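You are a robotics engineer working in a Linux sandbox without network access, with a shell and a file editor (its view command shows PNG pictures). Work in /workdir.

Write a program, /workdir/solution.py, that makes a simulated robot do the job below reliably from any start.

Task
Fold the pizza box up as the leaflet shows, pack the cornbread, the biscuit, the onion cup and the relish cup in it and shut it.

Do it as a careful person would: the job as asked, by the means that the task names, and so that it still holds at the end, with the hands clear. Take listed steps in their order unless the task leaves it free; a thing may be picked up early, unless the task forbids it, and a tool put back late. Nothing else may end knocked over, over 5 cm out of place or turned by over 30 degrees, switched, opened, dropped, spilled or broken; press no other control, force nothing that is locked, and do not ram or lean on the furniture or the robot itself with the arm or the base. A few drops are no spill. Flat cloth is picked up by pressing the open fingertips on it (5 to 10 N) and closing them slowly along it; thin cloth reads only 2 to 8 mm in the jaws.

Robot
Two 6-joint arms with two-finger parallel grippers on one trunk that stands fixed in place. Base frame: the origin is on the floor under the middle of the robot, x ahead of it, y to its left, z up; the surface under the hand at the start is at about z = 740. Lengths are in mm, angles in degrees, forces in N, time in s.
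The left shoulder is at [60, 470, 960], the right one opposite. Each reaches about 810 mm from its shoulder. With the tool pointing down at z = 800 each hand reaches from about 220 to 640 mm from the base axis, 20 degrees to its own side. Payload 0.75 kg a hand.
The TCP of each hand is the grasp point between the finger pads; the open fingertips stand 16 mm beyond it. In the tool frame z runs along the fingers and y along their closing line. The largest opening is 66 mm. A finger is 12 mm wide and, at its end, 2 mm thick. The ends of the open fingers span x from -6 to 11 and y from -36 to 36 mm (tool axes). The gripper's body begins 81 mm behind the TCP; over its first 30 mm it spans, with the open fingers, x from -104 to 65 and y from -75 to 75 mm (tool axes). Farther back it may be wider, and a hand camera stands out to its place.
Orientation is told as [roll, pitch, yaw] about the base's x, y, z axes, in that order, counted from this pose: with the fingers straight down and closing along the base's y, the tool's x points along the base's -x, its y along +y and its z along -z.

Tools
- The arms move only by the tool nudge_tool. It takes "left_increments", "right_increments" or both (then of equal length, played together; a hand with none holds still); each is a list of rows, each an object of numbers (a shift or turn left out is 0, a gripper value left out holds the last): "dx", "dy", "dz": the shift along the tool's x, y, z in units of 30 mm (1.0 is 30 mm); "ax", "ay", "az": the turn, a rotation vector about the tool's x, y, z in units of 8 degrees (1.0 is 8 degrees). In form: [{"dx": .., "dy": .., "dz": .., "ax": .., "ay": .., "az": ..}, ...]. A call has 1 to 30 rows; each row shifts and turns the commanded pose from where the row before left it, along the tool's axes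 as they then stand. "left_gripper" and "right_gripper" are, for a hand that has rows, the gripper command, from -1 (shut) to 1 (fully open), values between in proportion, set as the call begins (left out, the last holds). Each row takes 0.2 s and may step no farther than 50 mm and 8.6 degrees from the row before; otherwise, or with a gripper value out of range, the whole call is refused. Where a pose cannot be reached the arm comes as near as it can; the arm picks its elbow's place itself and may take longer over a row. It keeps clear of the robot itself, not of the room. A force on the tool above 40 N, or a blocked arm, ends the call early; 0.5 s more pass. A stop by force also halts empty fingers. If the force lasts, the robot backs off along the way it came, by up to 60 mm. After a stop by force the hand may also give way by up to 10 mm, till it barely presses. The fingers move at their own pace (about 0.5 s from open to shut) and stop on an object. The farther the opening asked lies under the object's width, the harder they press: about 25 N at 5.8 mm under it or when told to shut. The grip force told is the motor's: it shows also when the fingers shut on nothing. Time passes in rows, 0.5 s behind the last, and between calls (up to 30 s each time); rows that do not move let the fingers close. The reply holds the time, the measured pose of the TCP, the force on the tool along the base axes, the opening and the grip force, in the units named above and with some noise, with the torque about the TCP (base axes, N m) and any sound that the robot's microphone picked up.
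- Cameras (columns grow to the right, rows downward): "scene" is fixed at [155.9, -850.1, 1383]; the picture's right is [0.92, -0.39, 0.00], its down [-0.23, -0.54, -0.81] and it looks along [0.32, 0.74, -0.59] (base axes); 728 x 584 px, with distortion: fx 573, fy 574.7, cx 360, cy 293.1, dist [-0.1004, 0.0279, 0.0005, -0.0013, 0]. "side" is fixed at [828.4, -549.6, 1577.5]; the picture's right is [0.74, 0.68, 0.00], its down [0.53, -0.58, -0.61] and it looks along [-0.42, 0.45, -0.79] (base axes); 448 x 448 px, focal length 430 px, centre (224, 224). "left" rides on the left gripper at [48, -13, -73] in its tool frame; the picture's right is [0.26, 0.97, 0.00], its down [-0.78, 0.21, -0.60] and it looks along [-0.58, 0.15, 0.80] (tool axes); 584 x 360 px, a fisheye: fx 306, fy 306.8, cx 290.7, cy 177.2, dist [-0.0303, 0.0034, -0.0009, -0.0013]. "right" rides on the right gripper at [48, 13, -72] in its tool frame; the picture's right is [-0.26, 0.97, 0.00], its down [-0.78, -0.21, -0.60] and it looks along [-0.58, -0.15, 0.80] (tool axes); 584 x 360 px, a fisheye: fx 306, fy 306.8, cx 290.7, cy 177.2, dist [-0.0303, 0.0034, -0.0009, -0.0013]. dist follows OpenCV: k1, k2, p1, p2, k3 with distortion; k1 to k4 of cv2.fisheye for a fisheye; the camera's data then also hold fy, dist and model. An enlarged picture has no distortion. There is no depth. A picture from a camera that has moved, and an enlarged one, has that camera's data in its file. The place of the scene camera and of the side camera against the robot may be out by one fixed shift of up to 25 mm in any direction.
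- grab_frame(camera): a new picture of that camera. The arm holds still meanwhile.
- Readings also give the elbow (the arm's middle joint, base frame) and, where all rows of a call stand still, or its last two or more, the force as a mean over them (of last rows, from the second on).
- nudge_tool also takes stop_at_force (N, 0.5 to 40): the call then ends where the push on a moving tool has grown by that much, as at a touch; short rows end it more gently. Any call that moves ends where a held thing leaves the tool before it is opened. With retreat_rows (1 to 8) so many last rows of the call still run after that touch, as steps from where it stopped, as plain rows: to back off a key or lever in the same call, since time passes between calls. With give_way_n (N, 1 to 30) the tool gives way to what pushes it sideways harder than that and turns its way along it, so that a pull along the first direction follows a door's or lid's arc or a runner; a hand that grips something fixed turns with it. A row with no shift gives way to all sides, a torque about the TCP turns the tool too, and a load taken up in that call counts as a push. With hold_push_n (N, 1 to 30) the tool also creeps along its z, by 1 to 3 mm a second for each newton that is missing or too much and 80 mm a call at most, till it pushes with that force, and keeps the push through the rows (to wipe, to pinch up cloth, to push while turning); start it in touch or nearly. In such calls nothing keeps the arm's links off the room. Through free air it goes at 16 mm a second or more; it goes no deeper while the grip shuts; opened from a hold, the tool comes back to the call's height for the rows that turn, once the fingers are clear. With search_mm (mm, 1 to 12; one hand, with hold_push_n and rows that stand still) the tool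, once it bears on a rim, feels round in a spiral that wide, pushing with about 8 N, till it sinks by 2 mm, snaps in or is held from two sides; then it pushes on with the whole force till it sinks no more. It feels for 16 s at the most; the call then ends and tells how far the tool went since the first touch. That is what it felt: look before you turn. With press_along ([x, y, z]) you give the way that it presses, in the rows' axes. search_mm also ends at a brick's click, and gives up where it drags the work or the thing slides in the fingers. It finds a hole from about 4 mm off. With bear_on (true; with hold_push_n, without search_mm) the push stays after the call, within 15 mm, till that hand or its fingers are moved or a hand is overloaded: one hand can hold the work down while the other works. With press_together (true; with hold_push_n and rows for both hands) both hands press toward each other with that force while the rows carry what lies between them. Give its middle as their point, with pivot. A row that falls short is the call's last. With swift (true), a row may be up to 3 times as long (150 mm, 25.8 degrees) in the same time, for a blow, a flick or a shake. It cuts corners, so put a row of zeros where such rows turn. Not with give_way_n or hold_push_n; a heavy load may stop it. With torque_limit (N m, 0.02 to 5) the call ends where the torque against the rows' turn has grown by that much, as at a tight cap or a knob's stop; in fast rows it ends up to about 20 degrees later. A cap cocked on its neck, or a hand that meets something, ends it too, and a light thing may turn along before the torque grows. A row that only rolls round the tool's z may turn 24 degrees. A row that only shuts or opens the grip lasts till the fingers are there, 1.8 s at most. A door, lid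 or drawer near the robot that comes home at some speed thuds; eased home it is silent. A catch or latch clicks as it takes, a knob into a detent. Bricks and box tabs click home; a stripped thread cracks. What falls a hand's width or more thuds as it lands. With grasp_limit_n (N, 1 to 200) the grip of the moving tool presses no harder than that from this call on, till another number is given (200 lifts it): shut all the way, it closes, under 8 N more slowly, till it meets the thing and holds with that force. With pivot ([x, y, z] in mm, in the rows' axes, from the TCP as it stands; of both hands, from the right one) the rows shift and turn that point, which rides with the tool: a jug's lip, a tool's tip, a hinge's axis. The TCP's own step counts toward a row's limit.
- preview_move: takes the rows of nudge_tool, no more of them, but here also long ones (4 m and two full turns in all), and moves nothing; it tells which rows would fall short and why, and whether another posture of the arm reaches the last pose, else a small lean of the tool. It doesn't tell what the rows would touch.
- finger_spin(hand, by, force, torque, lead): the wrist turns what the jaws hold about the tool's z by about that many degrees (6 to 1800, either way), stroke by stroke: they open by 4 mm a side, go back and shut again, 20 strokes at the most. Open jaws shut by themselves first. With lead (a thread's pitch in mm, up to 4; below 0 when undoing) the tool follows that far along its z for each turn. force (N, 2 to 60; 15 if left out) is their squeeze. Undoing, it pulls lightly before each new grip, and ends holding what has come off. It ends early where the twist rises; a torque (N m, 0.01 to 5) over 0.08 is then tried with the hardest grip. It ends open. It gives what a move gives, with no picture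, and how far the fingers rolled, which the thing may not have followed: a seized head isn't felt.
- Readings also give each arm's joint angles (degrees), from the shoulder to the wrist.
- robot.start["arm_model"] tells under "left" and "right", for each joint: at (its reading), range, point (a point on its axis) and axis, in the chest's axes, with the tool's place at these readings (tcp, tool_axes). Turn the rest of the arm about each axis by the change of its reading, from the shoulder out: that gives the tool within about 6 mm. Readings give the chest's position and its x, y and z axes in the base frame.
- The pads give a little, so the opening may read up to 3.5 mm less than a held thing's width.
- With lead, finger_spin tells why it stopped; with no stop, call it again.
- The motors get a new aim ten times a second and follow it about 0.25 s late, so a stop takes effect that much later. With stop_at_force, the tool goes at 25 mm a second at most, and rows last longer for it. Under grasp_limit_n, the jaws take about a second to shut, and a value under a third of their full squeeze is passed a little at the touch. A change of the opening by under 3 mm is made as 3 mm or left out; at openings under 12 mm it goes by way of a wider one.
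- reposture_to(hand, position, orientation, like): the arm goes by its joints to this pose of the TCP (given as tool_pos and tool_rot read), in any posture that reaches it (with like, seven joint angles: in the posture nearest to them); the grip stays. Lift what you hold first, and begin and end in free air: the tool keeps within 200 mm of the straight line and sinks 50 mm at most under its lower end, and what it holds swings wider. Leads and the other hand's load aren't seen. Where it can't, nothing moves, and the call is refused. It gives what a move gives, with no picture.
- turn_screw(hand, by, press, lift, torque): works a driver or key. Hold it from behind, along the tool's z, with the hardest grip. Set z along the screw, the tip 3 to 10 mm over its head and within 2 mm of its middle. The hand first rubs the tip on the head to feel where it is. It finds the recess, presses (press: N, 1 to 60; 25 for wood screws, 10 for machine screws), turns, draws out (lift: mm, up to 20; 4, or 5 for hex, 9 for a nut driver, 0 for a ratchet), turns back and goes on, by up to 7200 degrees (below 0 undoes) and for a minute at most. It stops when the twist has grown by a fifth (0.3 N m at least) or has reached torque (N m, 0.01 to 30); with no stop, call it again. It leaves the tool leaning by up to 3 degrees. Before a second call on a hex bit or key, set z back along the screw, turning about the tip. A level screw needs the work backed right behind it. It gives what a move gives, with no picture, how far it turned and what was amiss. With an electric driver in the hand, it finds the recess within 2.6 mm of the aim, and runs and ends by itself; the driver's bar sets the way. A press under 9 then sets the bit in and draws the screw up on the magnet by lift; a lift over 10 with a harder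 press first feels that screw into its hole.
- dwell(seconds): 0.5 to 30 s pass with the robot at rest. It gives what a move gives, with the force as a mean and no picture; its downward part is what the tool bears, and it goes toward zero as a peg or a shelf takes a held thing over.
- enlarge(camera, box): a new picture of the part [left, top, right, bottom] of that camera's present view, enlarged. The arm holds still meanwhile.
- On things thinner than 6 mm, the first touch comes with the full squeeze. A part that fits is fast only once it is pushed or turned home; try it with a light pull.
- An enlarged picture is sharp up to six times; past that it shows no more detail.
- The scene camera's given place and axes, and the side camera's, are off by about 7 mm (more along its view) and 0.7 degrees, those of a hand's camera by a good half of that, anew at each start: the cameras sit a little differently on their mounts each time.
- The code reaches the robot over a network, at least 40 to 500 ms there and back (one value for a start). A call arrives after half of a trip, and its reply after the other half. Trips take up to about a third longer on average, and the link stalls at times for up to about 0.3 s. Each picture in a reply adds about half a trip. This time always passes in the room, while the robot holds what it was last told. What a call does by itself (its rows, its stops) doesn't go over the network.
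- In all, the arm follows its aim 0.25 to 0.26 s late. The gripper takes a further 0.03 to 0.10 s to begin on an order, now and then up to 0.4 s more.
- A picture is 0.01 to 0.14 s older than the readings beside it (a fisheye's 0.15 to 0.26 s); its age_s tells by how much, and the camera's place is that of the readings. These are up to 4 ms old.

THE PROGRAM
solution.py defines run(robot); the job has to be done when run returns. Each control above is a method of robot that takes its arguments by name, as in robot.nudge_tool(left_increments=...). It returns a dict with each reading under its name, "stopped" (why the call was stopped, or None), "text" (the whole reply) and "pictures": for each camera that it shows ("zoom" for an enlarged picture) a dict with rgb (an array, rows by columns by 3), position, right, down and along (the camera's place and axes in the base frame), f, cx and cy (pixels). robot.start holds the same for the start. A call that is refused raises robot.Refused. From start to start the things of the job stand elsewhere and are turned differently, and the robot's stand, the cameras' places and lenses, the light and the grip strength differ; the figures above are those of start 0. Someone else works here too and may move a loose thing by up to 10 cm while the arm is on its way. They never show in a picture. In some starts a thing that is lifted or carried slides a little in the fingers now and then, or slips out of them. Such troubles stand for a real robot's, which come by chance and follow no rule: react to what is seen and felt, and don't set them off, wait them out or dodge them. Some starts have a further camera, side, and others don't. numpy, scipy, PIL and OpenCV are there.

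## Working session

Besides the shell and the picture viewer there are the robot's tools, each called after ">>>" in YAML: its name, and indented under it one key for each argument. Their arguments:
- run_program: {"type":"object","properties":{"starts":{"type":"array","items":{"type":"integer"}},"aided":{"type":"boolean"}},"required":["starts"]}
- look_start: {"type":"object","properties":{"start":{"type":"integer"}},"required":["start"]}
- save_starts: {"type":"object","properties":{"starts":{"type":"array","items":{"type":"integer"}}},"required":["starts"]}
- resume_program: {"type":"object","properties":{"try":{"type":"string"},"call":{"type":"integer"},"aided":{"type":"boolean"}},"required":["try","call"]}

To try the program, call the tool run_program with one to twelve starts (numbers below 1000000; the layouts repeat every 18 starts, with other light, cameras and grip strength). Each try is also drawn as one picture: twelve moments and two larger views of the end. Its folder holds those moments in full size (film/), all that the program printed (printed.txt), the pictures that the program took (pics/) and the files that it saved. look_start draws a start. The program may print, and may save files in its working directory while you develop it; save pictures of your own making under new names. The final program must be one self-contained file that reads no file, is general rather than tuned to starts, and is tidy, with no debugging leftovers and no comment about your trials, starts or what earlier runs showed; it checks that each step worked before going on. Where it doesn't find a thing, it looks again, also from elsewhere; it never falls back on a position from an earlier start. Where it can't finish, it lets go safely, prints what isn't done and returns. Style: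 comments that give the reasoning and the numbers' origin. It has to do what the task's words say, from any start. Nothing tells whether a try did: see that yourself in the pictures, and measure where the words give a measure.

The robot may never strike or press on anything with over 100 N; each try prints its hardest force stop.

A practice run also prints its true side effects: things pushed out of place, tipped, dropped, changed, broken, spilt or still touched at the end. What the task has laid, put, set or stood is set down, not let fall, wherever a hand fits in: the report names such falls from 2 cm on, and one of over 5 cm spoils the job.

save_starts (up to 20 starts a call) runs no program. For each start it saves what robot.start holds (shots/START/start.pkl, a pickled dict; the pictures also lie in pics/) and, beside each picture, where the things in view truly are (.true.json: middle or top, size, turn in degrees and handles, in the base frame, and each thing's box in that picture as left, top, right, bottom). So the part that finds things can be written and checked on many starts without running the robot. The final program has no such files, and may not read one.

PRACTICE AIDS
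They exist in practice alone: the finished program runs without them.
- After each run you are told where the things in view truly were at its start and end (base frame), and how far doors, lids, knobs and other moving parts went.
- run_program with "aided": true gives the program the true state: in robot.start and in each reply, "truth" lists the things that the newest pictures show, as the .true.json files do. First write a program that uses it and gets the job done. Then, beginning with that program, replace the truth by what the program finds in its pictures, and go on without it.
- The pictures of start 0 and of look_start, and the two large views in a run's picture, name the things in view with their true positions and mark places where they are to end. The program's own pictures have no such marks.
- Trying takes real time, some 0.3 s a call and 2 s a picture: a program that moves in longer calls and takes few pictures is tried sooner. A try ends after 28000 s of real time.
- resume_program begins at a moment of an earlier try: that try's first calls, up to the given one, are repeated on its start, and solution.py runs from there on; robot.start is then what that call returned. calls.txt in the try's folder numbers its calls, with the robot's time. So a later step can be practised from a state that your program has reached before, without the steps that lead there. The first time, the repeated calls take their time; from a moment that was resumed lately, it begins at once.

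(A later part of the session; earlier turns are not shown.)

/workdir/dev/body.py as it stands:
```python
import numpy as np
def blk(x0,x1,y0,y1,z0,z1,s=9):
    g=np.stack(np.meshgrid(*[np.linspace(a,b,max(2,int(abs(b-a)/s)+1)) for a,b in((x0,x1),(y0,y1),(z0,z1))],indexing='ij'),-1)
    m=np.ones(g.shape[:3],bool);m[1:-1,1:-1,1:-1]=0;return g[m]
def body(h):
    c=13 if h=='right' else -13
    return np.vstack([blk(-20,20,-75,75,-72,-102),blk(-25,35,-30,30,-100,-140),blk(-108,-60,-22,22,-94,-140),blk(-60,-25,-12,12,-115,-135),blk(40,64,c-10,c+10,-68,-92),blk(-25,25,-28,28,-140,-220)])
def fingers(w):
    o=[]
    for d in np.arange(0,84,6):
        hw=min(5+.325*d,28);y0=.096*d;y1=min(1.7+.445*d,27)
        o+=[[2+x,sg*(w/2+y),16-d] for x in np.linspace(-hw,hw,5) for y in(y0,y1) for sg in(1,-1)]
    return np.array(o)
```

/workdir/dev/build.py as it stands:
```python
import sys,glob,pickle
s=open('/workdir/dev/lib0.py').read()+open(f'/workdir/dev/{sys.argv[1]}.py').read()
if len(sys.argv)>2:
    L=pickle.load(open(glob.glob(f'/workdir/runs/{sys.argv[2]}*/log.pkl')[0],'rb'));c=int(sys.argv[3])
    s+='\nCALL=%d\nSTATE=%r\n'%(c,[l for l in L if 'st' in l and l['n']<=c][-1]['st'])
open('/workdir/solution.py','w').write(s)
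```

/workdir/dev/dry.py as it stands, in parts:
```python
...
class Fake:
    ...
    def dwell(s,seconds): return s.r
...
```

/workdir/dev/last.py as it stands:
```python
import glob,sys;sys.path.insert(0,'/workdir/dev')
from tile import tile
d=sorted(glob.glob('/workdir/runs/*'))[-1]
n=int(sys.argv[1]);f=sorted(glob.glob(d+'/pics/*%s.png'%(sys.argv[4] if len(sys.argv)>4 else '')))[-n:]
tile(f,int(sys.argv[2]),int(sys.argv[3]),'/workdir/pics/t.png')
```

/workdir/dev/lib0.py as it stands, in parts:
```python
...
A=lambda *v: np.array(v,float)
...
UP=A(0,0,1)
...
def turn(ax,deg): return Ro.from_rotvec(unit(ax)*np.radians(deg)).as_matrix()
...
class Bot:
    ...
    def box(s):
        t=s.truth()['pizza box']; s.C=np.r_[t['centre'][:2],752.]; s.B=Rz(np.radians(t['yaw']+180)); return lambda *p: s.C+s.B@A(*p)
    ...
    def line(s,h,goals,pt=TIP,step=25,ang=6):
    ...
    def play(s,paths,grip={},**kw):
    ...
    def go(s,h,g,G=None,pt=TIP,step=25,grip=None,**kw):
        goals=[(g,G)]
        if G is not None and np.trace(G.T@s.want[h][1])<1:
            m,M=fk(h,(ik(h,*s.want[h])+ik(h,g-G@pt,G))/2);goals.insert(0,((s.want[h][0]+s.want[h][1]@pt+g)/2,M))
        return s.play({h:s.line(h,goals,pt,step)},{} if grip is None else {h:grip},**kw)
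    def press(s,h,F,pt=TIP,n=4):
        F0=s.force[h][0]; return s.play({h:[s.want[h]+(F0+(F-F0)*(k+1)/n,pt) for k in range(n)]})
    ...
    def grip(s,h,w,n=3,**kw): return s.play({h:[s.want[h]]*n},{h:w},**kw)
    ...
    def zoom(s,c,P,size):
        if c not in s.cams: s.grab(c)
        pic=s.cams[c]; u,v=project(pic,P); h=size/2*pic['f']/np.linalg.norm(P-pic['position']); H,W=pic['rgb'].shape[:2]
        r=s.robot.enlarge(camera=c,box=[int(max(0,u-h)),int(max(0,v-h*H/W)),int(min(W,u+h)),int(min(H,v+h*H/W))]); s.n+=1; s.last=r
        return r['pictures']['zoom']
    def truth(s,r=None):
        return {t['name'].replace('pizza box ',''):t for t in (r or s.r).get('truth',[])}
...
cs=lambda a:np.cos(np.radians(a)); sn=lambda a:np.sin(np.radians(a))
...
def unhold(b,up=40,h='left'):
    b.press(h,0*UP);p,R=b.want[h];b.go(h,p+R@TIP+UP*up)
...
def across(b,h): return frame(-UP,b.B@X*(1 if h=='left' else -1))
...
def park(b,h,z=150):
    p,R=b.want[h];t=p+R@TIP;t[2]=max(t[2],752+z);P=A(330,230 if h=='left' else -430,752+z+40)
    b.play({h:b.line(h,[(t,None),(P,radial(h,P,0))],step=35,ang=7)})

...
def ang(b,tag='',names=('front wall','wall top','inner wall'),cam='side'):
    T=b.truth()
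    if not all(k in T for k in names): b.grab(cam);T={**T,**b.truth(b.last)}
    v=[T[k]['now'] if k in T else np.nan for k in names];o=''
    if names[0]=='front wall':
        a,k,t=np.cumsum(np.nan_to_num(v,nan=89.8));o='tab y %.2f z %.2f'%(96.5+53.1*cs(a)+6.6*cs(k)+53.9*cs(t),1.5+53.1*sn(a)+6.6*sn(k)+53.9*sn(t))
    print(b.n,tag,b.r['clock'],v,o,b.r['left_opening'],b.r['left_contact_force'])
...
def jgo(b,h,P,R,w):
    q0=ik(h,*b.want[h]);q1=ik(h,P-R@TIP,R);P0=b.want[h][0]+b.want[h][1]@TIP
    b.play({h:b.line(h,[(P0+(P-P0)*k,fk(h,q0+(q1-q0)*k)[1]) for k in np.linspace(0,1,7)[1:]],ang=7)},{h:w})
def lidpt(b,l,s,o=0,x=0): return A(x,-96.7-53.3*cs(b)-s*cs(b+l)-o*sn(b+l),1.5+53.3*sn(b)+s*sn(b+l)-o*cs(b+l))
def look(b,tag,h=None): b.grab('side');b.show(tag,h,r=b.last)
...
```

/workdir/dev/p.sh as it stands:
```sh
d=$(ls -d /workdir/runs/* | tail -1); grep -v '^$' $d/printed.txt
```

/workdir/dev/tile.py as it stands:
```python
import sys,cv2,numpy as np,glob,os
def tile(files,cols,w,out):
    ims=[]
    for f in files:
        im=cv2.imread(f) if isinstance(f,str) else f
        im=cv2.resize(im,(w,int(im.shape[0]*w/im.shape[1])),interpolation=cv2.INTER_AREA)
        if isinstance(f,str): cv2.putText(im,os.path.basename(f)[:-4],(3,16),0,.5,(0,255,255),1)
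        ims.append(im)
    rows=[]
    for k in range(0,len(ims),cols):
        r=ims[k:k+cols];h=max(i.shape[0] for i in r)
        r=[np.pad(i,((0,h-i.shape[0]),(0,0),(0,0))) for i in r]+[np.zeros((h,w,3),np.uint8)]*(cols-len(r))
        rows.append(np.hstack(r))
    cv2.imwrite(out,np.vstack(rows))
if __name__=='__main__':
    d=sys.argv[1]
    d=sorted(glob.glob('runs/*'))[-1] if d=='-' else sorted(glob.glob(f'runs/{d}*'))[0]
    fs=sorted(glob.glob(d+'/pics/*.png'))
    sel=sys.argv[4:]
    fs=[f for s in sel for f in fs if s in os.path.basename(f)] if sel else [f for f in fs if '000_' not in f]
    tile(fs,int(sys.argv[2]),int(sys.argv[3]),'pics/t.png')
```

View /workdir/pics/t.png

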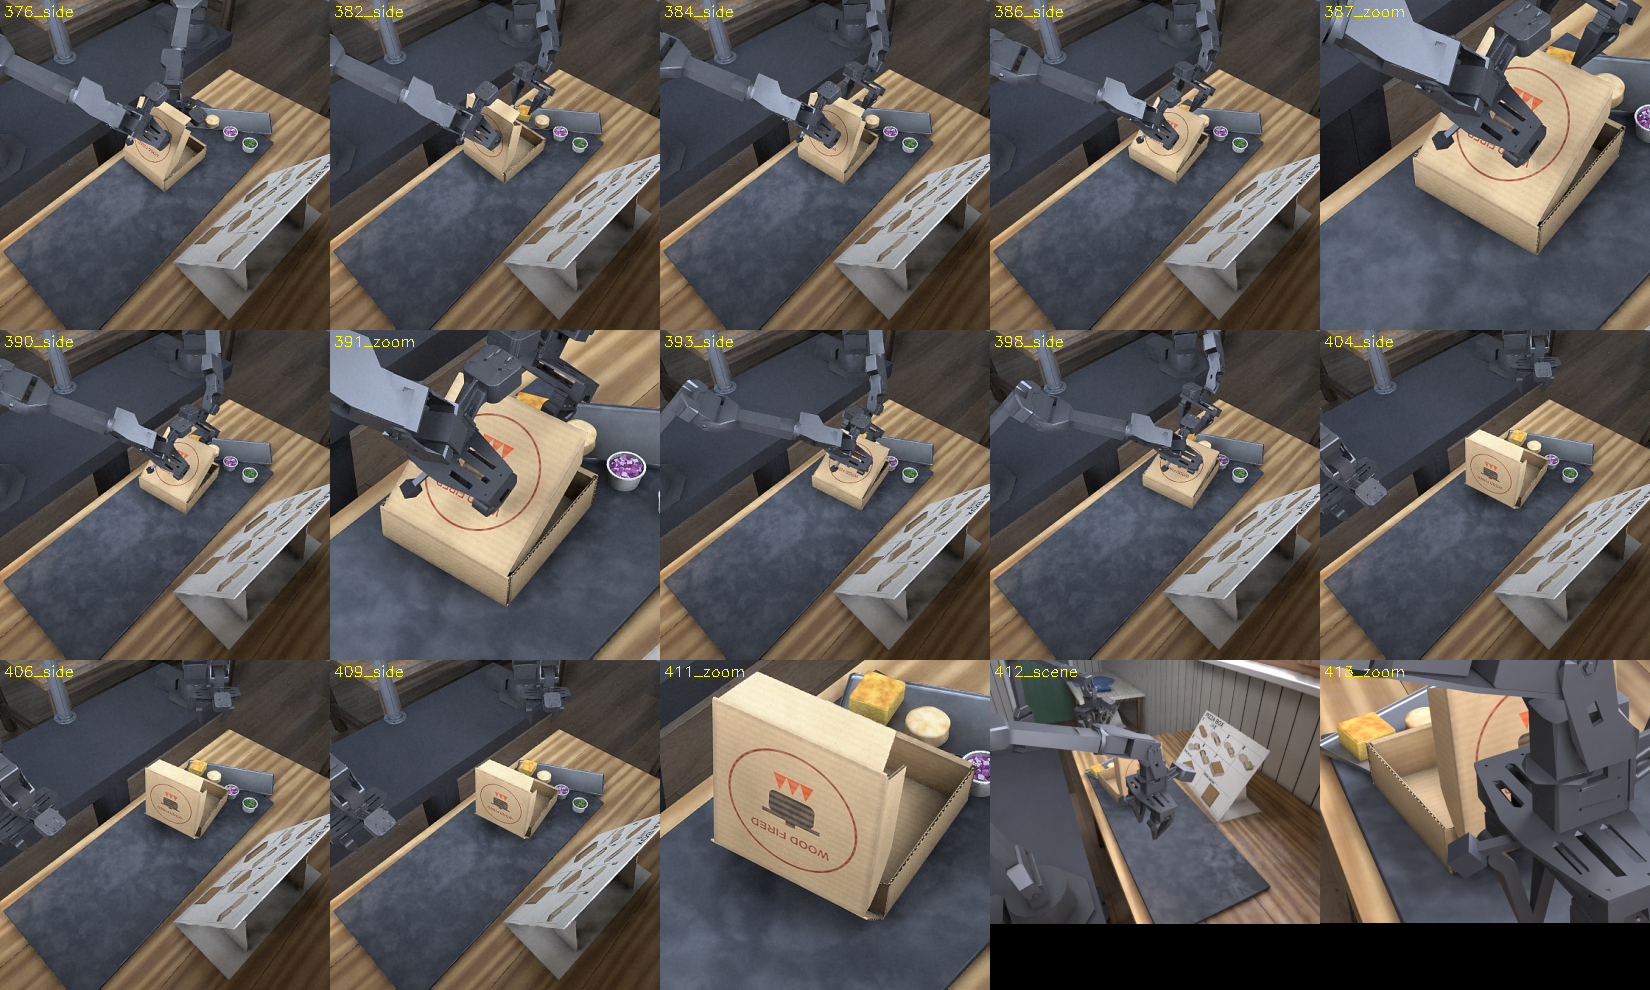

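```bash
cd /workdir
cat > dev/e10.py <<'E'
def main(b):
    W=b.box();h='right';L='left'
    def at(a,l,e,S,o=0): return W(*lidpt(a,l,S,1.5+5*abs(cs(a+l-e))+o,32)),turn(b.B@X,90-e)@across(b,h)
    def to(p,q,n): b.play({h:b.line(h,[at(*k) for k in np.linspace(p,q,n+1)[1:]])})
    dwell(b,7);to((91,28,50,125),(85,7,40,125),6);to((85,7,40,125),(48,0,13,150),10);to((48,0,13,150),(28,0,13,165),6);look(b,'rest',h);print(b.truth(b.last).get('lid'))
    b.press(L,0*UP);b.grip(L,40);b.go(L,W(-30,96,80),step=10)
    RL=turn(b.B@X,-35)@across(b,L);f=A(-3,0,16);jgo(b,L,W(-10,120,80),RL,66);W=b.box()
    b.go(L,W(-10,108,45),pt=f,step=10);b.go(L,W(-10,98,45),pt=f,step=3);look(b,'stop',L)
    K=[(28,0,13,165),(48,0,13,160),(85,7,40,145),(91,28,50,135),(90,45,55,130),(90,70,60,125)]
    for k in range(5): to(K[k],K[k+1],9);look(b,'k%d'%k,h)
    b.zoom('side',W(0,0,60),400)
    W=b.box()
    b.go(L,W(-32,104,45),pt=f);b.go(L,W(-32,104,66),pt=f,step=6);b.go(L,W(-32,81,66),pt=f,step=4);look(b,'tuck',L);b.zoom('side',W(0,0,60),400)
    b.play({h:b.line(h,[at(90,l,60,125) for l in np.linspace(70,82,13)[1:]]),L:b.line(L,[(W(-32,y,66),None) for y in np.interp(range(12),[6,11],[81,87])],f)});look(b,'in',h)
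    b.go(L,W(-32,160,90),pt=f);to((90,82,60,125),(90,90,60,125),8);b.press(h,-UP*10);dwell(b,8);look(b,'shut',h)
    unhold(b,100,h);look(b,'off');park(b,h);park(b,L)
    for k in range(3): ang(b,'',('back wall','lid','lid flap'));print(b.truth(b.last).get('lid'));dwell(b,30)
    b.zoom('side',W(0,0,30),350)
E
python3 dev/build.py e10 051 316 && python3 dev/dry.py 0 390 -60 | cut -c1-200 | grep -v '^$' | head -80
```

```text
dry ok
```

>>> resume_program:
  try: "051_start0"
  call: 316
  aided: true

```text
start 0: the program ran to its end; ended at 931 s after 44 calls; force stops 0; side effects: none; picture: runs/052_start0/film.png
truly, at the start (base frame, mm): pizza box middle [452.0, -150.0, 753.0], turned -179.0 degrees; cornbread middle [334.0, 158.0, 770.0], turned -68.0 degrees; pizza box inside top [452.0, -151.0, 755.0], turned -179.0 degrees; biscuit middle [406.0, 170.0, 769.0], turned 103.0 degrees; onion cup middle [490.0, 164.0, 766.0], turned 91.0 degrees; relish cup middle [569.0, 165.0, 766.0], turned 91.0 degrees; sheet pan middle [435.0, 220.0, 757.0], turned 126.0 degrees; pizza box right side middle [334.0, -151.0, 753.0], turned to 0.0 degrees (shut 90.0, open 0.0); pizza box right front ear middle [333.0, -29.0, 753.0], turned to -0.0 degrees (shut 90.0, open 0.0); black packing board middle [453.0, -171.0, 746.0], turned -89.0 degrees; pizza box front wall middle [451.0, -26.0, 753.0], turned to -0.0 degrees (shut 90.0, open 0.0); pizza box right back ear middle [336.0, -274.0, 753.0], turned to 0.0 degrees (shut 90.0, open 0.0); pizza box inner wall middle [450.0, 33.0, 753.0], turned to 0.0 degrees (shut 90.0, open 0.0); pizza box wall top middle [451.0, 3.0, 753.0], turned to -0.0 degrees (shut 90.0, open 0.0); pizza box back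 wall middle [454.0, -273.0, 753.0], turned to -0.0 degrees (shut 90.0, open 0.0); pizza box left side middle [570.0, -148.0, 753.0], turned to 0.0 degrees (shut 90.0, open 0.0)
truly, at the end (base frame, mm): pizza box middle [394.0, -60.0, 753.0], turned 179.0 degrees; cornbread middle [334.0, 159.0, 770.0], turned -68.0 degrees; pizza box inside top [394.0, -62.0, 755.0], turned 179.0 degrees; biscuit middle [406.0, 170.0, 769.0], turned 103.0 degrees; onion cup middle [490.0, 164.0, 766.0], turned 91.0 degrees; relish cup middle [569.0, 165.0, 766.0], turned 91.0 degrees; sheet pan middle [435.0, 220.0, 757.0], turned 126.0 degrees; pizza box wall top middle [395.0, 34.0, 807.0], turned to 89.0 degrees (shut 90.0, open 0.0); pizza box right front ear middle [333.0, 34.0, 780.0], turned to 89.6 degrees (shut 90.0, open 0.0); pizza box front wall middle [395.0, 37.0, 780.0], turned to 89.5 degrees (shut 90.0, open 0.0); pizza box inner wall middle [395.0, 30.0, 781.0], turned to 90.2 degrees (shut 90.0, open 0.0); pizza box lid flap middle [395.0, 26.0, 778.0], turned to 87.5 degrees (shut 90.0, open 0.0); pizza box right back ear middle [331.0, -153.0, 780.0], turned to 89.6 degrees (shut 90.0, open 0.0); pizza box back wall middle [393.0, -157.0, 780.0], turned to 89.3 degrees (shut 90.0, open 0.0); pizza box lid middle [394.0, -66.0, 803.0], turned to 92.6 degrees (shut 90.0, open 0.0); pizza box right side middle [302.0, -59.0, 780.0], turned to 89.5 degrees (shut 90.0, open 0.0)
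truly, parts that move: pizza box right side turns from 90 (shut) to 0 (open) degrees: 0 at the start, 0 to 89.5 on the way, 89.5 at the end; pizza box right front ear turns from 90 (shut) to 0 (open) degrees: -0 at the start, -0 to 90 on the way, 89.6 at the end; pizza box front wall turns from 90 (shut) to 0 (open) degrees: -0 at the start, -0 to 90.4 on the way, 89.5 at the end; pizza box right back ear turns from 90 (shut) to 0 (open) degrees: 0 at the start, 0 to 89.6 on the way, 89.6 at the end; pizza box inner wall turns from 90 (shut) to 0 (open) degrees: 0 at the start, 0 to 90.2 on the way, 90.2 at the end; pizza box wall top turns from 90 (shut) to 0 (open) degrees: -0 at the start, -0 to 90.5 on the way, 89 at the end; pizza box back wall turns from 90 (shut) to 0 (open) degrees: -0 at the start, -0 to 89.3 on the way, 89.3 at the end; pizza box left side turns from 90 (shut) to 0 (open) degrees: 0 at the start, 0 to 89.5 on the way, 89.5 at the end
```

```bash
cd /workdir && cp dev/e10.py dev/e13.py; sh dev/p.sh | cut -c1-260; python3 dev/last.py 15 5 330
```

```text
321 rest box [390.0, -59.0, 753.0] 179.0 t0 iw=90 fw=90 wt=90 nfe=90 ffe=90 ns=89 lid=12 lf=80 fwg=95 fs=89 | tip [  27.9 -290.3   96.3] lag [-4.1  2.2 -2.1] F [-5.6  2.7  4.1] o 65.9
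{'name': 'pizza box lid', 'centre': [386.0, -253.0, 860.0], 'moves': 'turns', 'axis': [-1.0, 0.02, 0.0], 'pivot': [388.0, -196.0, 788.0], 'now': 11.5, 'shut_open': [90.0, 0.0]}
328 stop box [392.0, -61.0, 753.0] 179.0 t0 wt=89 fw=90 iw=90 nfe=90 ffe=90 lid=11 lf=80 fwg=95 ns=89 fs=89 | tip [ -9.7 104.2  42.5] lag [0.4 2.1 0.4] F [-6.5  6.9  3.1] o 66.0
330 k0 box [392.0, -61.0, 753.0] 179.0 t0 wt=89 fw=90 iw=90 lf=80 nfe=90 ffe=90 lid=11 fwg=95 ns=89 nw=91 | tip [  28.6 -243.7  155.7] lag [-3.4 -0.1 -0.5] F [ 6.8 -2.8 -4.9] o 65.9
332 k1 box [392.0, -59.0, 753.0] 179.0 t0 wt=89 fw=90 iw=90 lf=80 nfe=90 lid=18 ffe=90 fwg=95 nw=91 ns=89 | tip [  28.3 -100.4  198.8] lag [-3.6  0.5 -0.9] F [-7.4 -3.5 -0.9] o 65.9
334 k2 box [392.0, -59.0, 753.0] 179.0 t0 wt=89 fw=90 iw=90 lid=29 nfe=90 lf=80 ffe=90 fwg=95 nw=91 ns=89 | tip [ 30.5 -34.5 172. ] lag [-1.6 -1.2 -2.5] F [-6.5 -6.2  0. ] o 65.8
336 k3 box [392.0, -60.0, 753.0] 179.0 t0 wt=89 fw=90 iw=90 lid=44 nfe=90 lf=80 fwg=95 ffe=90 nw=91 ns=89 | tip [ 31.   -7.4 147.9] lag [-1.  -0.9 -0.5] F [-7.6 -6.5 -0.3] o 65.9
338 k4 box [392.0, -60.0, 753.0] 179.0 t0 wt=89 fw=90 iw=90 lf=80 lid=70 nfe=90 fwg=95 ffe=90 fs=89 nw=91 | tip [31.2 20.4 99.5] lag [-0.8  0.5 -0.2] F [-7.3 -6.7  1.5] o 65.8
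343 tuck box [394.0, -60.0, 753.0] 179.0 t0 wt=89 lf=91 lid=70 nfe=90 fw=90 iw=90 fwg=95 ffe=90 fs=89 nw=91 | tip [-30.4  90.5  60.6] lag [ 1.7  5.3 -2.6] F [-7.9 10.6  2.6] o 65.9
346 in box [395.0, -60.0, 753.0] 179.0 t0 wt=89 lf=96 lid=82 nfe=90 fw=90 iw=90 fwg=95 fs=89 ffe=90 nw=91 | tip [32.8 26.8 77.3] lag [0.8 0.2 1.8] F [-4.  -4.   3.7] o 65.9
351 shut box [394.0, -60.0, 753.0] 179.0 t0 lid=93 fwg=95 fs=90 wt=89 lf=87 iw=90 ffe=90 fw=90 nfe=90 nw=91 | tip [31.3 26.7 56. ] lag [-0.7 -1.6 -2.8] F [ 0.9  0.  10.9] o 65.9
354 off box [394.0, -60.0, 753.0] 179.0 t0 wt=89 nfe=90 fw=90 iw=90 lf=88 lid=93 ffe=90 fwg=95 fs=90
356  839.1 [89.3, 92.6, 87.5]  66.0 [-1.3, -0.4, -4.4]
{'name': 'pizza box lid', 'centre': [394.0, -66.0, 803.0], 'moves': 'turns', 'axis': [-1.0, 0.01, 0.0], 'pivot': [393.0, -157.0, 806.0], 'now': 92.6, 'shut_open': [90.0, 0.0]}
357  869.8 [89.3, 92.6, 87.5]  66.0 [1.4, -1.1, -0.8]
{'name': 'pizza box lid', 'centre': [394.0, -66.0, 803.0], 'moves': 'turns', 'axis': [-1.0, 0.01, 0.0], 'pivot': [393.0, -157.0, 806.0], 'now': 92.6, 'shut_open': [90.0, 0.0]}
358  900.5 [89.3, 92.6, 87.5]  66.0 [0.3, -0.9, -0.2]
{'name': 'pizza box lid', 'centre': [394.0, -66.0, 803.0], 'moves': 'turns', 'axis': [-1.0, 0.01, 0.0], 'pivot': [393.0, -157.0, 806.0], 'now': 92.6, 'shut_open': [90.0, 0.0]}
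```

View /workdir/pics/t.png

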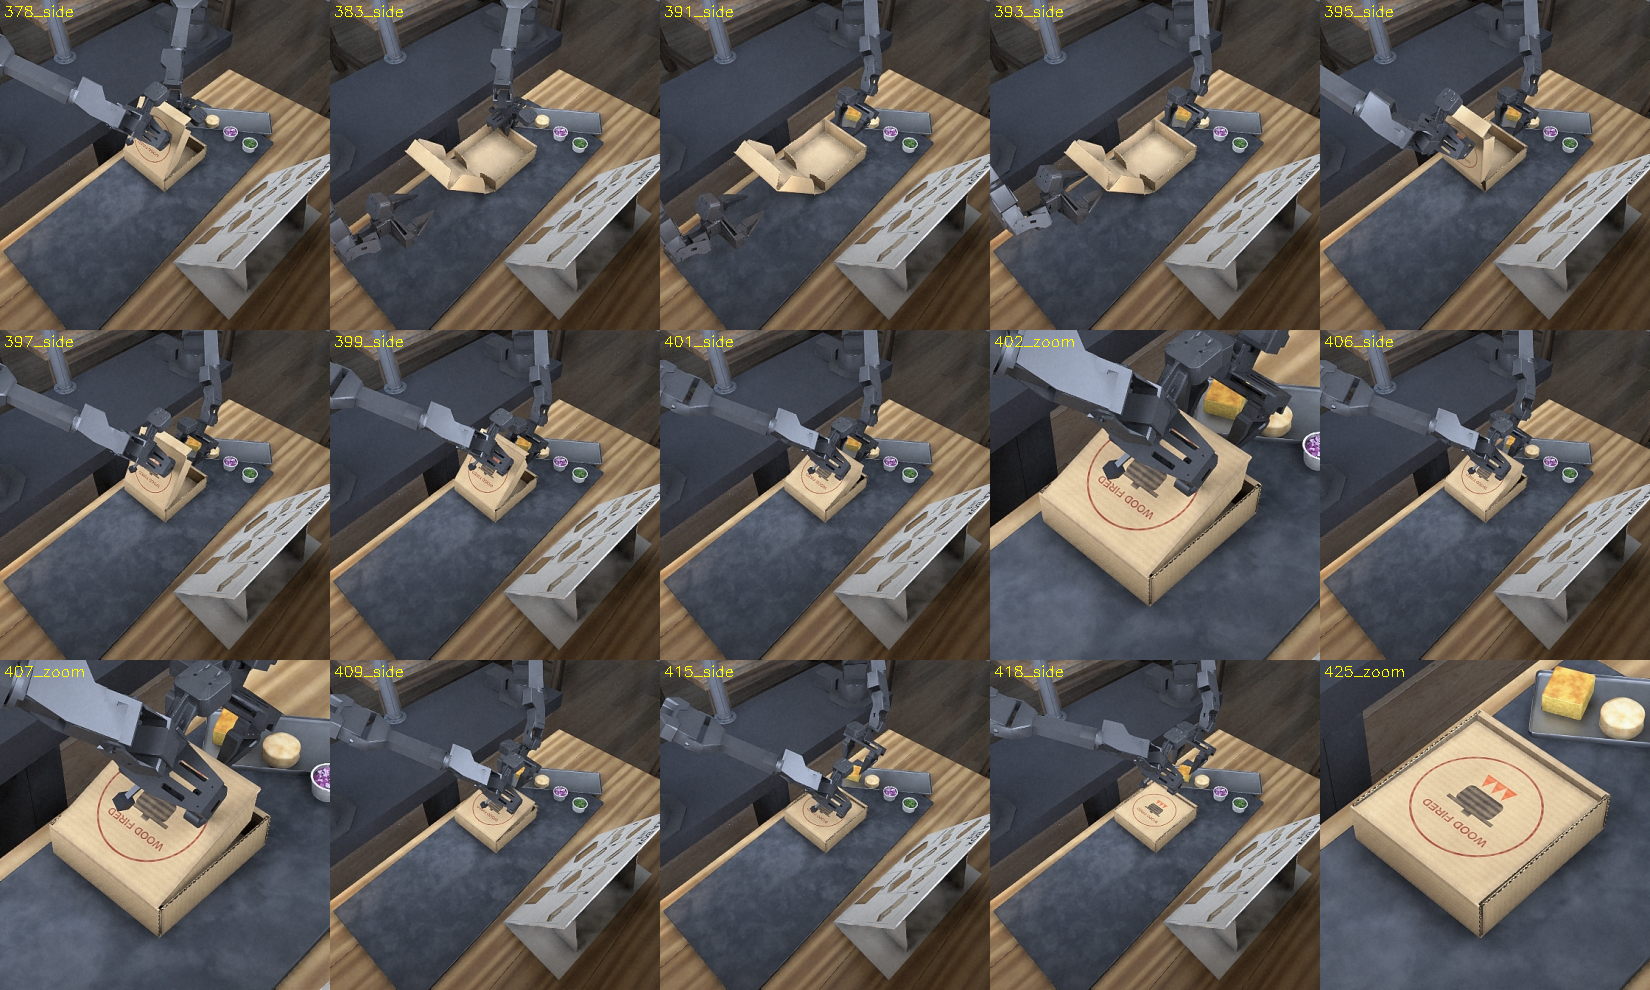

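```bash
cd /workdir; cat dev/cam.py dev/cal.py dev/cal2.py dev/tile.py; sed -n '/^def main/,$p' runs/005_start0/solution.py | cut -c1-250 | head -30; ls runs/005_start0 runs/005_start0/pics | head -40; ls -la --time-style=full-iso runs/052_start0 | head -20; ls -la --time-style=full-iso solution.py
```

```text
import numpy as np,cv2,json
def load(path):
    p=json.load(open(path+'.json')); p['rgb']=cv2.imread(path+'.png')[...,::-1]; return p
def project(pic,P):
    P=np.asarray(P,float); R=np.array([pic['right'],pic['down'],pic['along']],float)
    q=(P-np.asarray(pic['position'],float))@R.T
    z=np.maximum(q[...,2],1e-6); x=q[...,0]/z; y=q[...,1]/z
    d=pic.get('dist')
    if d is not None and pic.get('model')=='fisheye':
        r=np.hypot(q[...,0],q[...,1])+1e-9; t=np.arctan2(r,q[...,2]); t2=t*t
        td=t*(1+t2*(d[0]+t2*(d[1]+t2*(d[2]+t2*d[3])))); x=q[...,0]/r*td; y=q[...,1]/r*td
    elif d is not None:
        r2=x*x+y*y; k=1+r2*(d[0]+r2*(d[1]+r2*d[4]))
        x,y=x*k+2*d[2]*x*y+d[3]*(r2+2*x*x),y*k+d[2]*(r2+2*y*y)+2*d[3]*x*y
    return np.stack([pic['f']*x+pic['cx'],pic.get('fy',pic['f'])*y+pic['cy']],-1)
import sys;sys.path.insert(0,'dev')
from lib0 import *
from cam import load
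from scipy.optimize import least_squares
from scipy.ndimage import map_coordinates
import glob,json
half=[(0,208),(33,208),(37,211),(65,211),(69,208),(86,208),(89.5,156),(90,150),None,(94,153),(133,153),(143.5,133),(143.5,94),None,(145,93),(145,-93),None,(143.5,-94),(143.5,-133),(133,-153),(94,-153),None,(98,-158),(105,-163),(115,-173),(124,-187),(133.3,-204),(133.3,-309),(89,-327),None,(83,-333),(70.5,-378),(0,-378)]
def outline(step=6):
    P=[];N=[];I=[]
    for sg in (1,-1):
        for k,(a,b) in enumerate(zip(half,half[1:])):
            if a is None or b is None: continue
            a=A(*a);b=A(*b);L=np.linalg.norm(b-a);n=int(L/step);d=(b-a)/L
            for i in range(n):
                p=a+(b-a)*(i+.5)/n;P.append([sg*p[0],p[1],0]);N.append([-sg*d[1],d[0],0]);I.append(k)
    return np.array(P),np.array(N),np.array(I)
def moved(pic,x):
    D=Ro.from_rotvec(np.radians(x[3:])).as_matrix();p=dict(pic);p['position']=np.array(pic['position'])+x[:3]
    for k in('right','down','along'):p[k]=D@np.array(pic[k])
    return p
def fit(pic,C,yaw,dbg=None):
    P,N,I=outline();Rb=Rz(np.radians(yaw));P=P@Rb.T+C;N=N@Rb.T
    P[:,2]+=1.5
    im=cv2.GaussianBlur(pic['rgb'].astype(np.float32),(0,0),.7);Rr=im[...,0];warm=(im[...,0]-im[...,2])/(im.sum(-1)+30)
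    x=np.zeros(6);H,W=Rr.shape
    for rad in (35,25,15,8,5,4):
        c=moved(pic,x);uv=project(c,P);t=project(c,P+np.cross(UP,N))-uv;n=np.stack([t[:,1],-t[:,0]],1);n/=np.linalg.norm(n,axis=1)[:,None];n*=np.sign(((project(c,P+N)-uv)*n).sum(1))[:,None]
        s=np.arange(-rad-3,rad+3.1,.5);Q=uv[:,None]+n[:,None]*s[None,:,None]
        g=lambda a:map_coordinates(a,[Q[...,1],Q[...,0]],order=1,cval=np.nan)
        r=g(Rr);w=g(warm)
        sc=(r[:,5:-7]-r[:,7:-5]);ok=(w[:,:-12]>.04)&(w[:,12:]<w[:,:-12]-.07)&(r[:,12:]>.22*r[:,:-12])&(r[:,12:]<.75*r[:,:-12])&(g(pic['mask'])[:,6:-6]>.5)
        sc=np.nan_to_num(sc*ok);j=sc.argmax(1);v=sc.max(1)>8
        jj=np.clip(j,1,sc.shape[1]-2);ii=np.arange(len(j));g0=np.nan_to_num(r[:,5:-7]-r[:,7:-5]);a,b_,c_=g0[ii,jj-1],g0[ii,jj],g0[ii,jj+1];sub=np.clip(.25*(c_-a)/(2*b_-a-c_+1e-6),-.5,.5);tg=uv+n*(s[6:-6][jj]+sub)[:,None]
        f=lambda x:np.r_[((project(moved(pic,x),P[v])-tg[v])*n[v]).sum(1),x[:3]*.02*rad/4,x[3:]*.05]
        o=least_squares(f,x,loss='cauchy',f_scale=max(.6,rad/6));x=o.x
    e=o.fun[:-6];sd=np.sqrt(np.diag(np.linalg.inv(o.jac.T@o.jac)))
    if dbg is not None:
        d=pic['rgb'][...,::-1].copy()
        for (a,b),vv in zip(project(moved(pic,x),P),v):cv2.circle(d,(int(round(a)),int(round(b))),1,(0,255,0) if vv else (0,0,255),-1)
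        dbg.append(d)
    pic['obs']=(P[v],tg[v],n[v],I[v],N[v]);pic['H']=o.jac.T@o.jac
    return x,v.sum(),np.median(abs(e)),sd
if __name__=='__main__':
  out=[]
  masks={}
  for h in SH:
    st=np.array([cv2.imread(f).max(-1) for f in glob.glob(f'runs/005*/pics/*_{h}.png')]);m=(np.percentile(st,80,axis=0)>125).astype(np.uint8)
    masks[h]=cv2.erode(m,np.ones((9,9))).astype(float);cv2.imwrite(f'pics/mask_{h}.png',m*255)
  dbg=[]
  for d in sorted(glob.glob('runs/005*')):
    log=pickle.load(open(d+'/log.pkl','rb'))
    T={t['name']:t for l in log if 'pic' in l for t in l['truth']}
    from_=[];to=[]
    for n,xy in {'right side':(-118.2,0),'left side':(118.2,0),'right front ear':(-118.1,122.5),'left front ear':(118.1,122.5),'right back ear':(-118.1,-122.5),'left back ear':(118.1,-122.5),'front wall':(0,123.1),'back wall':(0,-123.2),'inner wall':(0,182.6),'wall top':(0,153),'right lid wing':(-106.9,-245),'left lid wing':(106.9,-245),'lid':(0,-241)}.items():
        if 'pizza box '+n in T: from_.append(xy);to.append(T['pizza box '+n]['centre'][:2])
    o=least_squares(lambda x:(np.array(from_)@Rz(x[2])[:2,:2].T+x[:2]-to).ravel(),[450,0,0]).x;C=A(o[0],o[1],753.5);yaw=np.degrees(o[2]);print(d,C,yaw,[n for n in T if 'lid' in n])
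    files=[f[:-4] for f in sorted(glob.glob(d+'/pics/*t.png')) if '000_' not in f]
    for l in log:
        if 'pic' not in l: continue
        h=l['pic'];pic=load(files.pop(0));pic['mask']=masks[h];x,n,e,sd=fit(pic,C,yaw,dbg)
        p,R=np.array(l['r'][h+'_tool_pos']),rot(l['r'][h+'_tool_rot']);tip=p+R@TIP
        D=Ro.from_rotvec(np.radians(x[3:])).as_matrix();dt=D@(tip-pic['position'])+pic['position']+x[:3]-tip
        if 0:print(l['n'],h,n,round(e,2),'sd',round(sd[:3].max(),1),'rot(tool)',R.T@x[3:],'tip err',dt,'q',np.degrees(ik(h,p,R)).round())
        out.append(dict(d=d,h=h,x=x,n=n,e=e,sd=sd,p=p,R=R,cam=np.array(pic['position']),dt=dt,pic={k:v for k,v in pic.items() if k not in('rgb','mask')},r=l['r']))
  pickle.dump(out,open('dev/cal.pkl','wb'))
  from tile import tile;tile(dbg[::7],4,380,'pics/t.png')
import sys;sys.path.insert(0,'dev')
from cal import *
D=pickle.load(open('dev/cal.pkl','rb'))
def axes(side,q):
    R=Rz(q[0]);ax=[UP,R[:,1]];pt=[SH[side],SH[side]];R=R@Ry(q[1]);p=SH[side]+R[:,2]*L1;ax.append(R[:,1]);pt.append(p);el=p
    R=R@Ry(q[2]);p=p+R[:,2]*L2;ax.append(R[:,2]);pt.append(p);R=R@Rz(q[3]);ax.append(R[:,1]);pt.append(p);R=R@Ry(q[4]);ax.append(R[:,2]);pt.append(p);R=R@Rz(q[5])
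    ms=[(1,.8,(SH[side]+el)/2),(2,.75,(el+p)/2),(5,.8,p+R@A(-6,0,100))]
    tau=np.array([sum(m*9.81e-3*ax[j]@np.cross(c-pt[j],-UP) for k,m,c in ms if k>=j) for j in range(6)])
    return np.array(ax),np.array(pt),tau
if __name__=='__main__':
 for model in (['j','c'],['j','c','b'],['j','c','g'],['j','c','s'],['j','c','s','g']):
  print(model)
  for d in sorted({o['d'] for o in D}):
    for h in SH:
        O=[o for o in D if o['d']==d and o['h']==h and o['e']<.2 and o['n']>60]
        Ms=[];ys=[];Ws=[]
        for o in O:
            ax,pt,tau=axes(h,ik(h,o['p'],o['R']));J=np.vstack([np.cross(ax,o['cam']-pt).T*np.pi/180,ax.T])
            B={'j':(J,np.ones(6)*1.),'c':(np.kron(np.eye(2),o['R']),A(3,3,3,.5,.5,.5)),'b':(np.eye(6)[:,:3],np.ones(3)*3),'g':(J*tau,np.ones(6)),'s':(J*np.tanh(tau/.05),np.ones(6))}
            Ms.append(np.hstack([B[k][0] for k in model]));pr=np.hstack([B[k][1] for k in model]);ys.append(o['x']);Ws.append(np.linalg.cholesky(np.linalg.inv(np.linalg.inv(o['pic']['H'])*.25+np.diag([.25]*3+[.01]*3))).T)
        M=np.vstack([w@m for w,m in zip(Ws,Ms)]+[np.diag(1/pr)]);y=np.hstack([w@v for w,v in zip(Ws,ys)]+[pr*0])
        x=np.linalg.lstsq(M,y,rcond=None)[0];res=np.array([v-m@x for m,v in zip(Ms,ys)])
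        print(d[-1],h[0],len(O),'chi %.2f'%np.sqrt(np.mean((M@x-y)**2)),'rms',np.sqrt((res**2).mean(0)),*([x] if len(model)!=3 else []))
import sys,cv2,numpy as np,glob,os
def tile(files,cols,w,out):
    ims=[]
    for f in files:
        im=cv2.imread(f) if isinstance(f,str) else f
        im=cv2.resize(im,(w,int(im.shape[0]*w/im.shape[1])),interpolation=cv2.INTER_AREA)
        if isinstance(f,str): cv2.putText(im,os.path.basename(f)[:-4],(3,16),0,.5,(0,255,255),1)
        ims.append(im)
    rows=[]
    for k in range(0,len(ims),cols):
        r=ims[k:k+cols];h=max(i.shape[0] for i in r)
        r=[np.pad(i,((0,h-i.shape[0]),(0,0),(0,0))) for i in r]+[np.zeros((h,w,3),np.uint8)]*(cols-len(r))
        rows.append(np.hstack(r))
    cv2.imwrite(out,np.vstack(rows))
if __name__=='__main__':
    d=sys.argv[1]
    d=sorted(glob.glob('runs/*'))[-1] if d=='-' else sorted(glob.glob(f'runs/{d}*'))[0]
    fs=sorted(glob.glob(d+'/pics/*.png'))
    sel=sys.argv[4:]
    fs=[f for s in sel for f in fs if s in os.path.basename(f)] if sel else [f for f in fs if '000_' not in f]
    tile(fs,int(sys.argv[2]),int(sys.argv[3]),'pics/t.png')
def main(b):
    C=np.array(b.truth()['pizza box']['centre'])
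    cam=b.cams['side']['position']
    if abs(C[1]+150)<2:
        P=C+A(0,20,90); v=unit(P-cam); z=unit(-UP+v*v[2]); 
        y=np.cross(z,v); y=y*np.sign(y[1])
        b.go('right',P,frame(z,y)); b.zoom('side',b.tip('right',A(0,0,-45)),230); b.zoom('side',b.tip('right',A(0,33,0)),60)
        b.go('right',P,frame(z,v)); b.zoom('side',b.tip('right',A(0,0,-80)),280); b.zoom('side',b.tip('right',A(0,0,-20)),100)
    rng=np.random.default_rng(1)
    for h,o in (('right','left'),('left','right')):
        sg=1 if h=='left' else -1
        b.go(o,A(330,-sg*450,1000),R0)
        k=0
        while k<14:
            P=C+A(rng.uniform(-120,60),rng.uniform(-300,60) if h=='right' else rng.uniform(0,200),rng.uniform(50,160))
            z=unit(A(rng.uniform(-.3,.6),rng.uniform(-.8,.8),-1)); a=rng.uniform(-.5,1.7)*-sg
            R=frame(z,A(-np.sin(a),np.cos(a),0)); q=np.degrees(ik(h,P-R@TIP,R))
            if q[2]<20 or q[4]<20 or q[4]>115 or q[1]>78 or abs(q[3])>100: continue
            k+=1; b.go(h,P,R); b.grip(h,66,1); b.grab(h)
runs/005_start0:
calls.txt
film
film.png
log.pkl
pics
printed.txt
solution.py

runs/005_start0/pics:
000_left.json
000_left.png
000_right.json
000_right.png
000_scene.json
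000_scene.png
000_side.json
000_side.png
002_zoom.json
002_zoom.png
003_zoom.json
003_zoom.png
006_zoom.json
006_zoom.png
007_zoom.json
007_zoom.png
012_right.json
012_right.png
015_right.json
015_right.png
019_right.json
019_right.png
022_right.json
022_right.png
026_right.json
026_right.png
029_right.json
029_right.png
033_right.json
033_right.png
total 1356
drwxr-xr-x  4 agent agent    4096 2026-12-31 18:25:33.162560063 +0000 .
drwxr-xr-x 55 agent agent    4096 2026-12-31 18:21:22.906552325 +0000 ..
-rw-r--r--  1 agent agent    7871 1970-01-01 00:00:00.000000000 +0000 calls.txt
drwxr-xr-x  2 agent agent    4096 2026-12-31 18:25:33.150560062 +0000 film
-rw-r--r--  1 agent agent 1097698 1970-01-01 00:00:00.000000000 +0000 film.png
-rw-r--r--  1 agent agent  227530 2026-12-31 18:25:06.506559239 +0000 log.pkl
drwxr-xr-x  2 agent agent    4096 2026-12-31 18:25:06.499625049 +0000 pics
-rw-r--r--  1 agent agent    5762 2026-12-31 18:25:06.506559239 +0000 printed.txt
-rw-r--r--  1 agent agent   26901 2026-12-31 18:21:22.914289934 +0000 solution.py
-rw-r--r-- 1 agent agent 26901 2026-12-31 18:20:46.651355124 +0000 solution.py
```

```bash
cd /workdir && python3 - <<'E'
import sys;sys.path.insert(0,'dev')
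from tile import tile
tile([f'shots/{n}/pics/000_scene.png' for n in range(18)],5,380,'pics/t.png')
E
```

```text
(no output)
```

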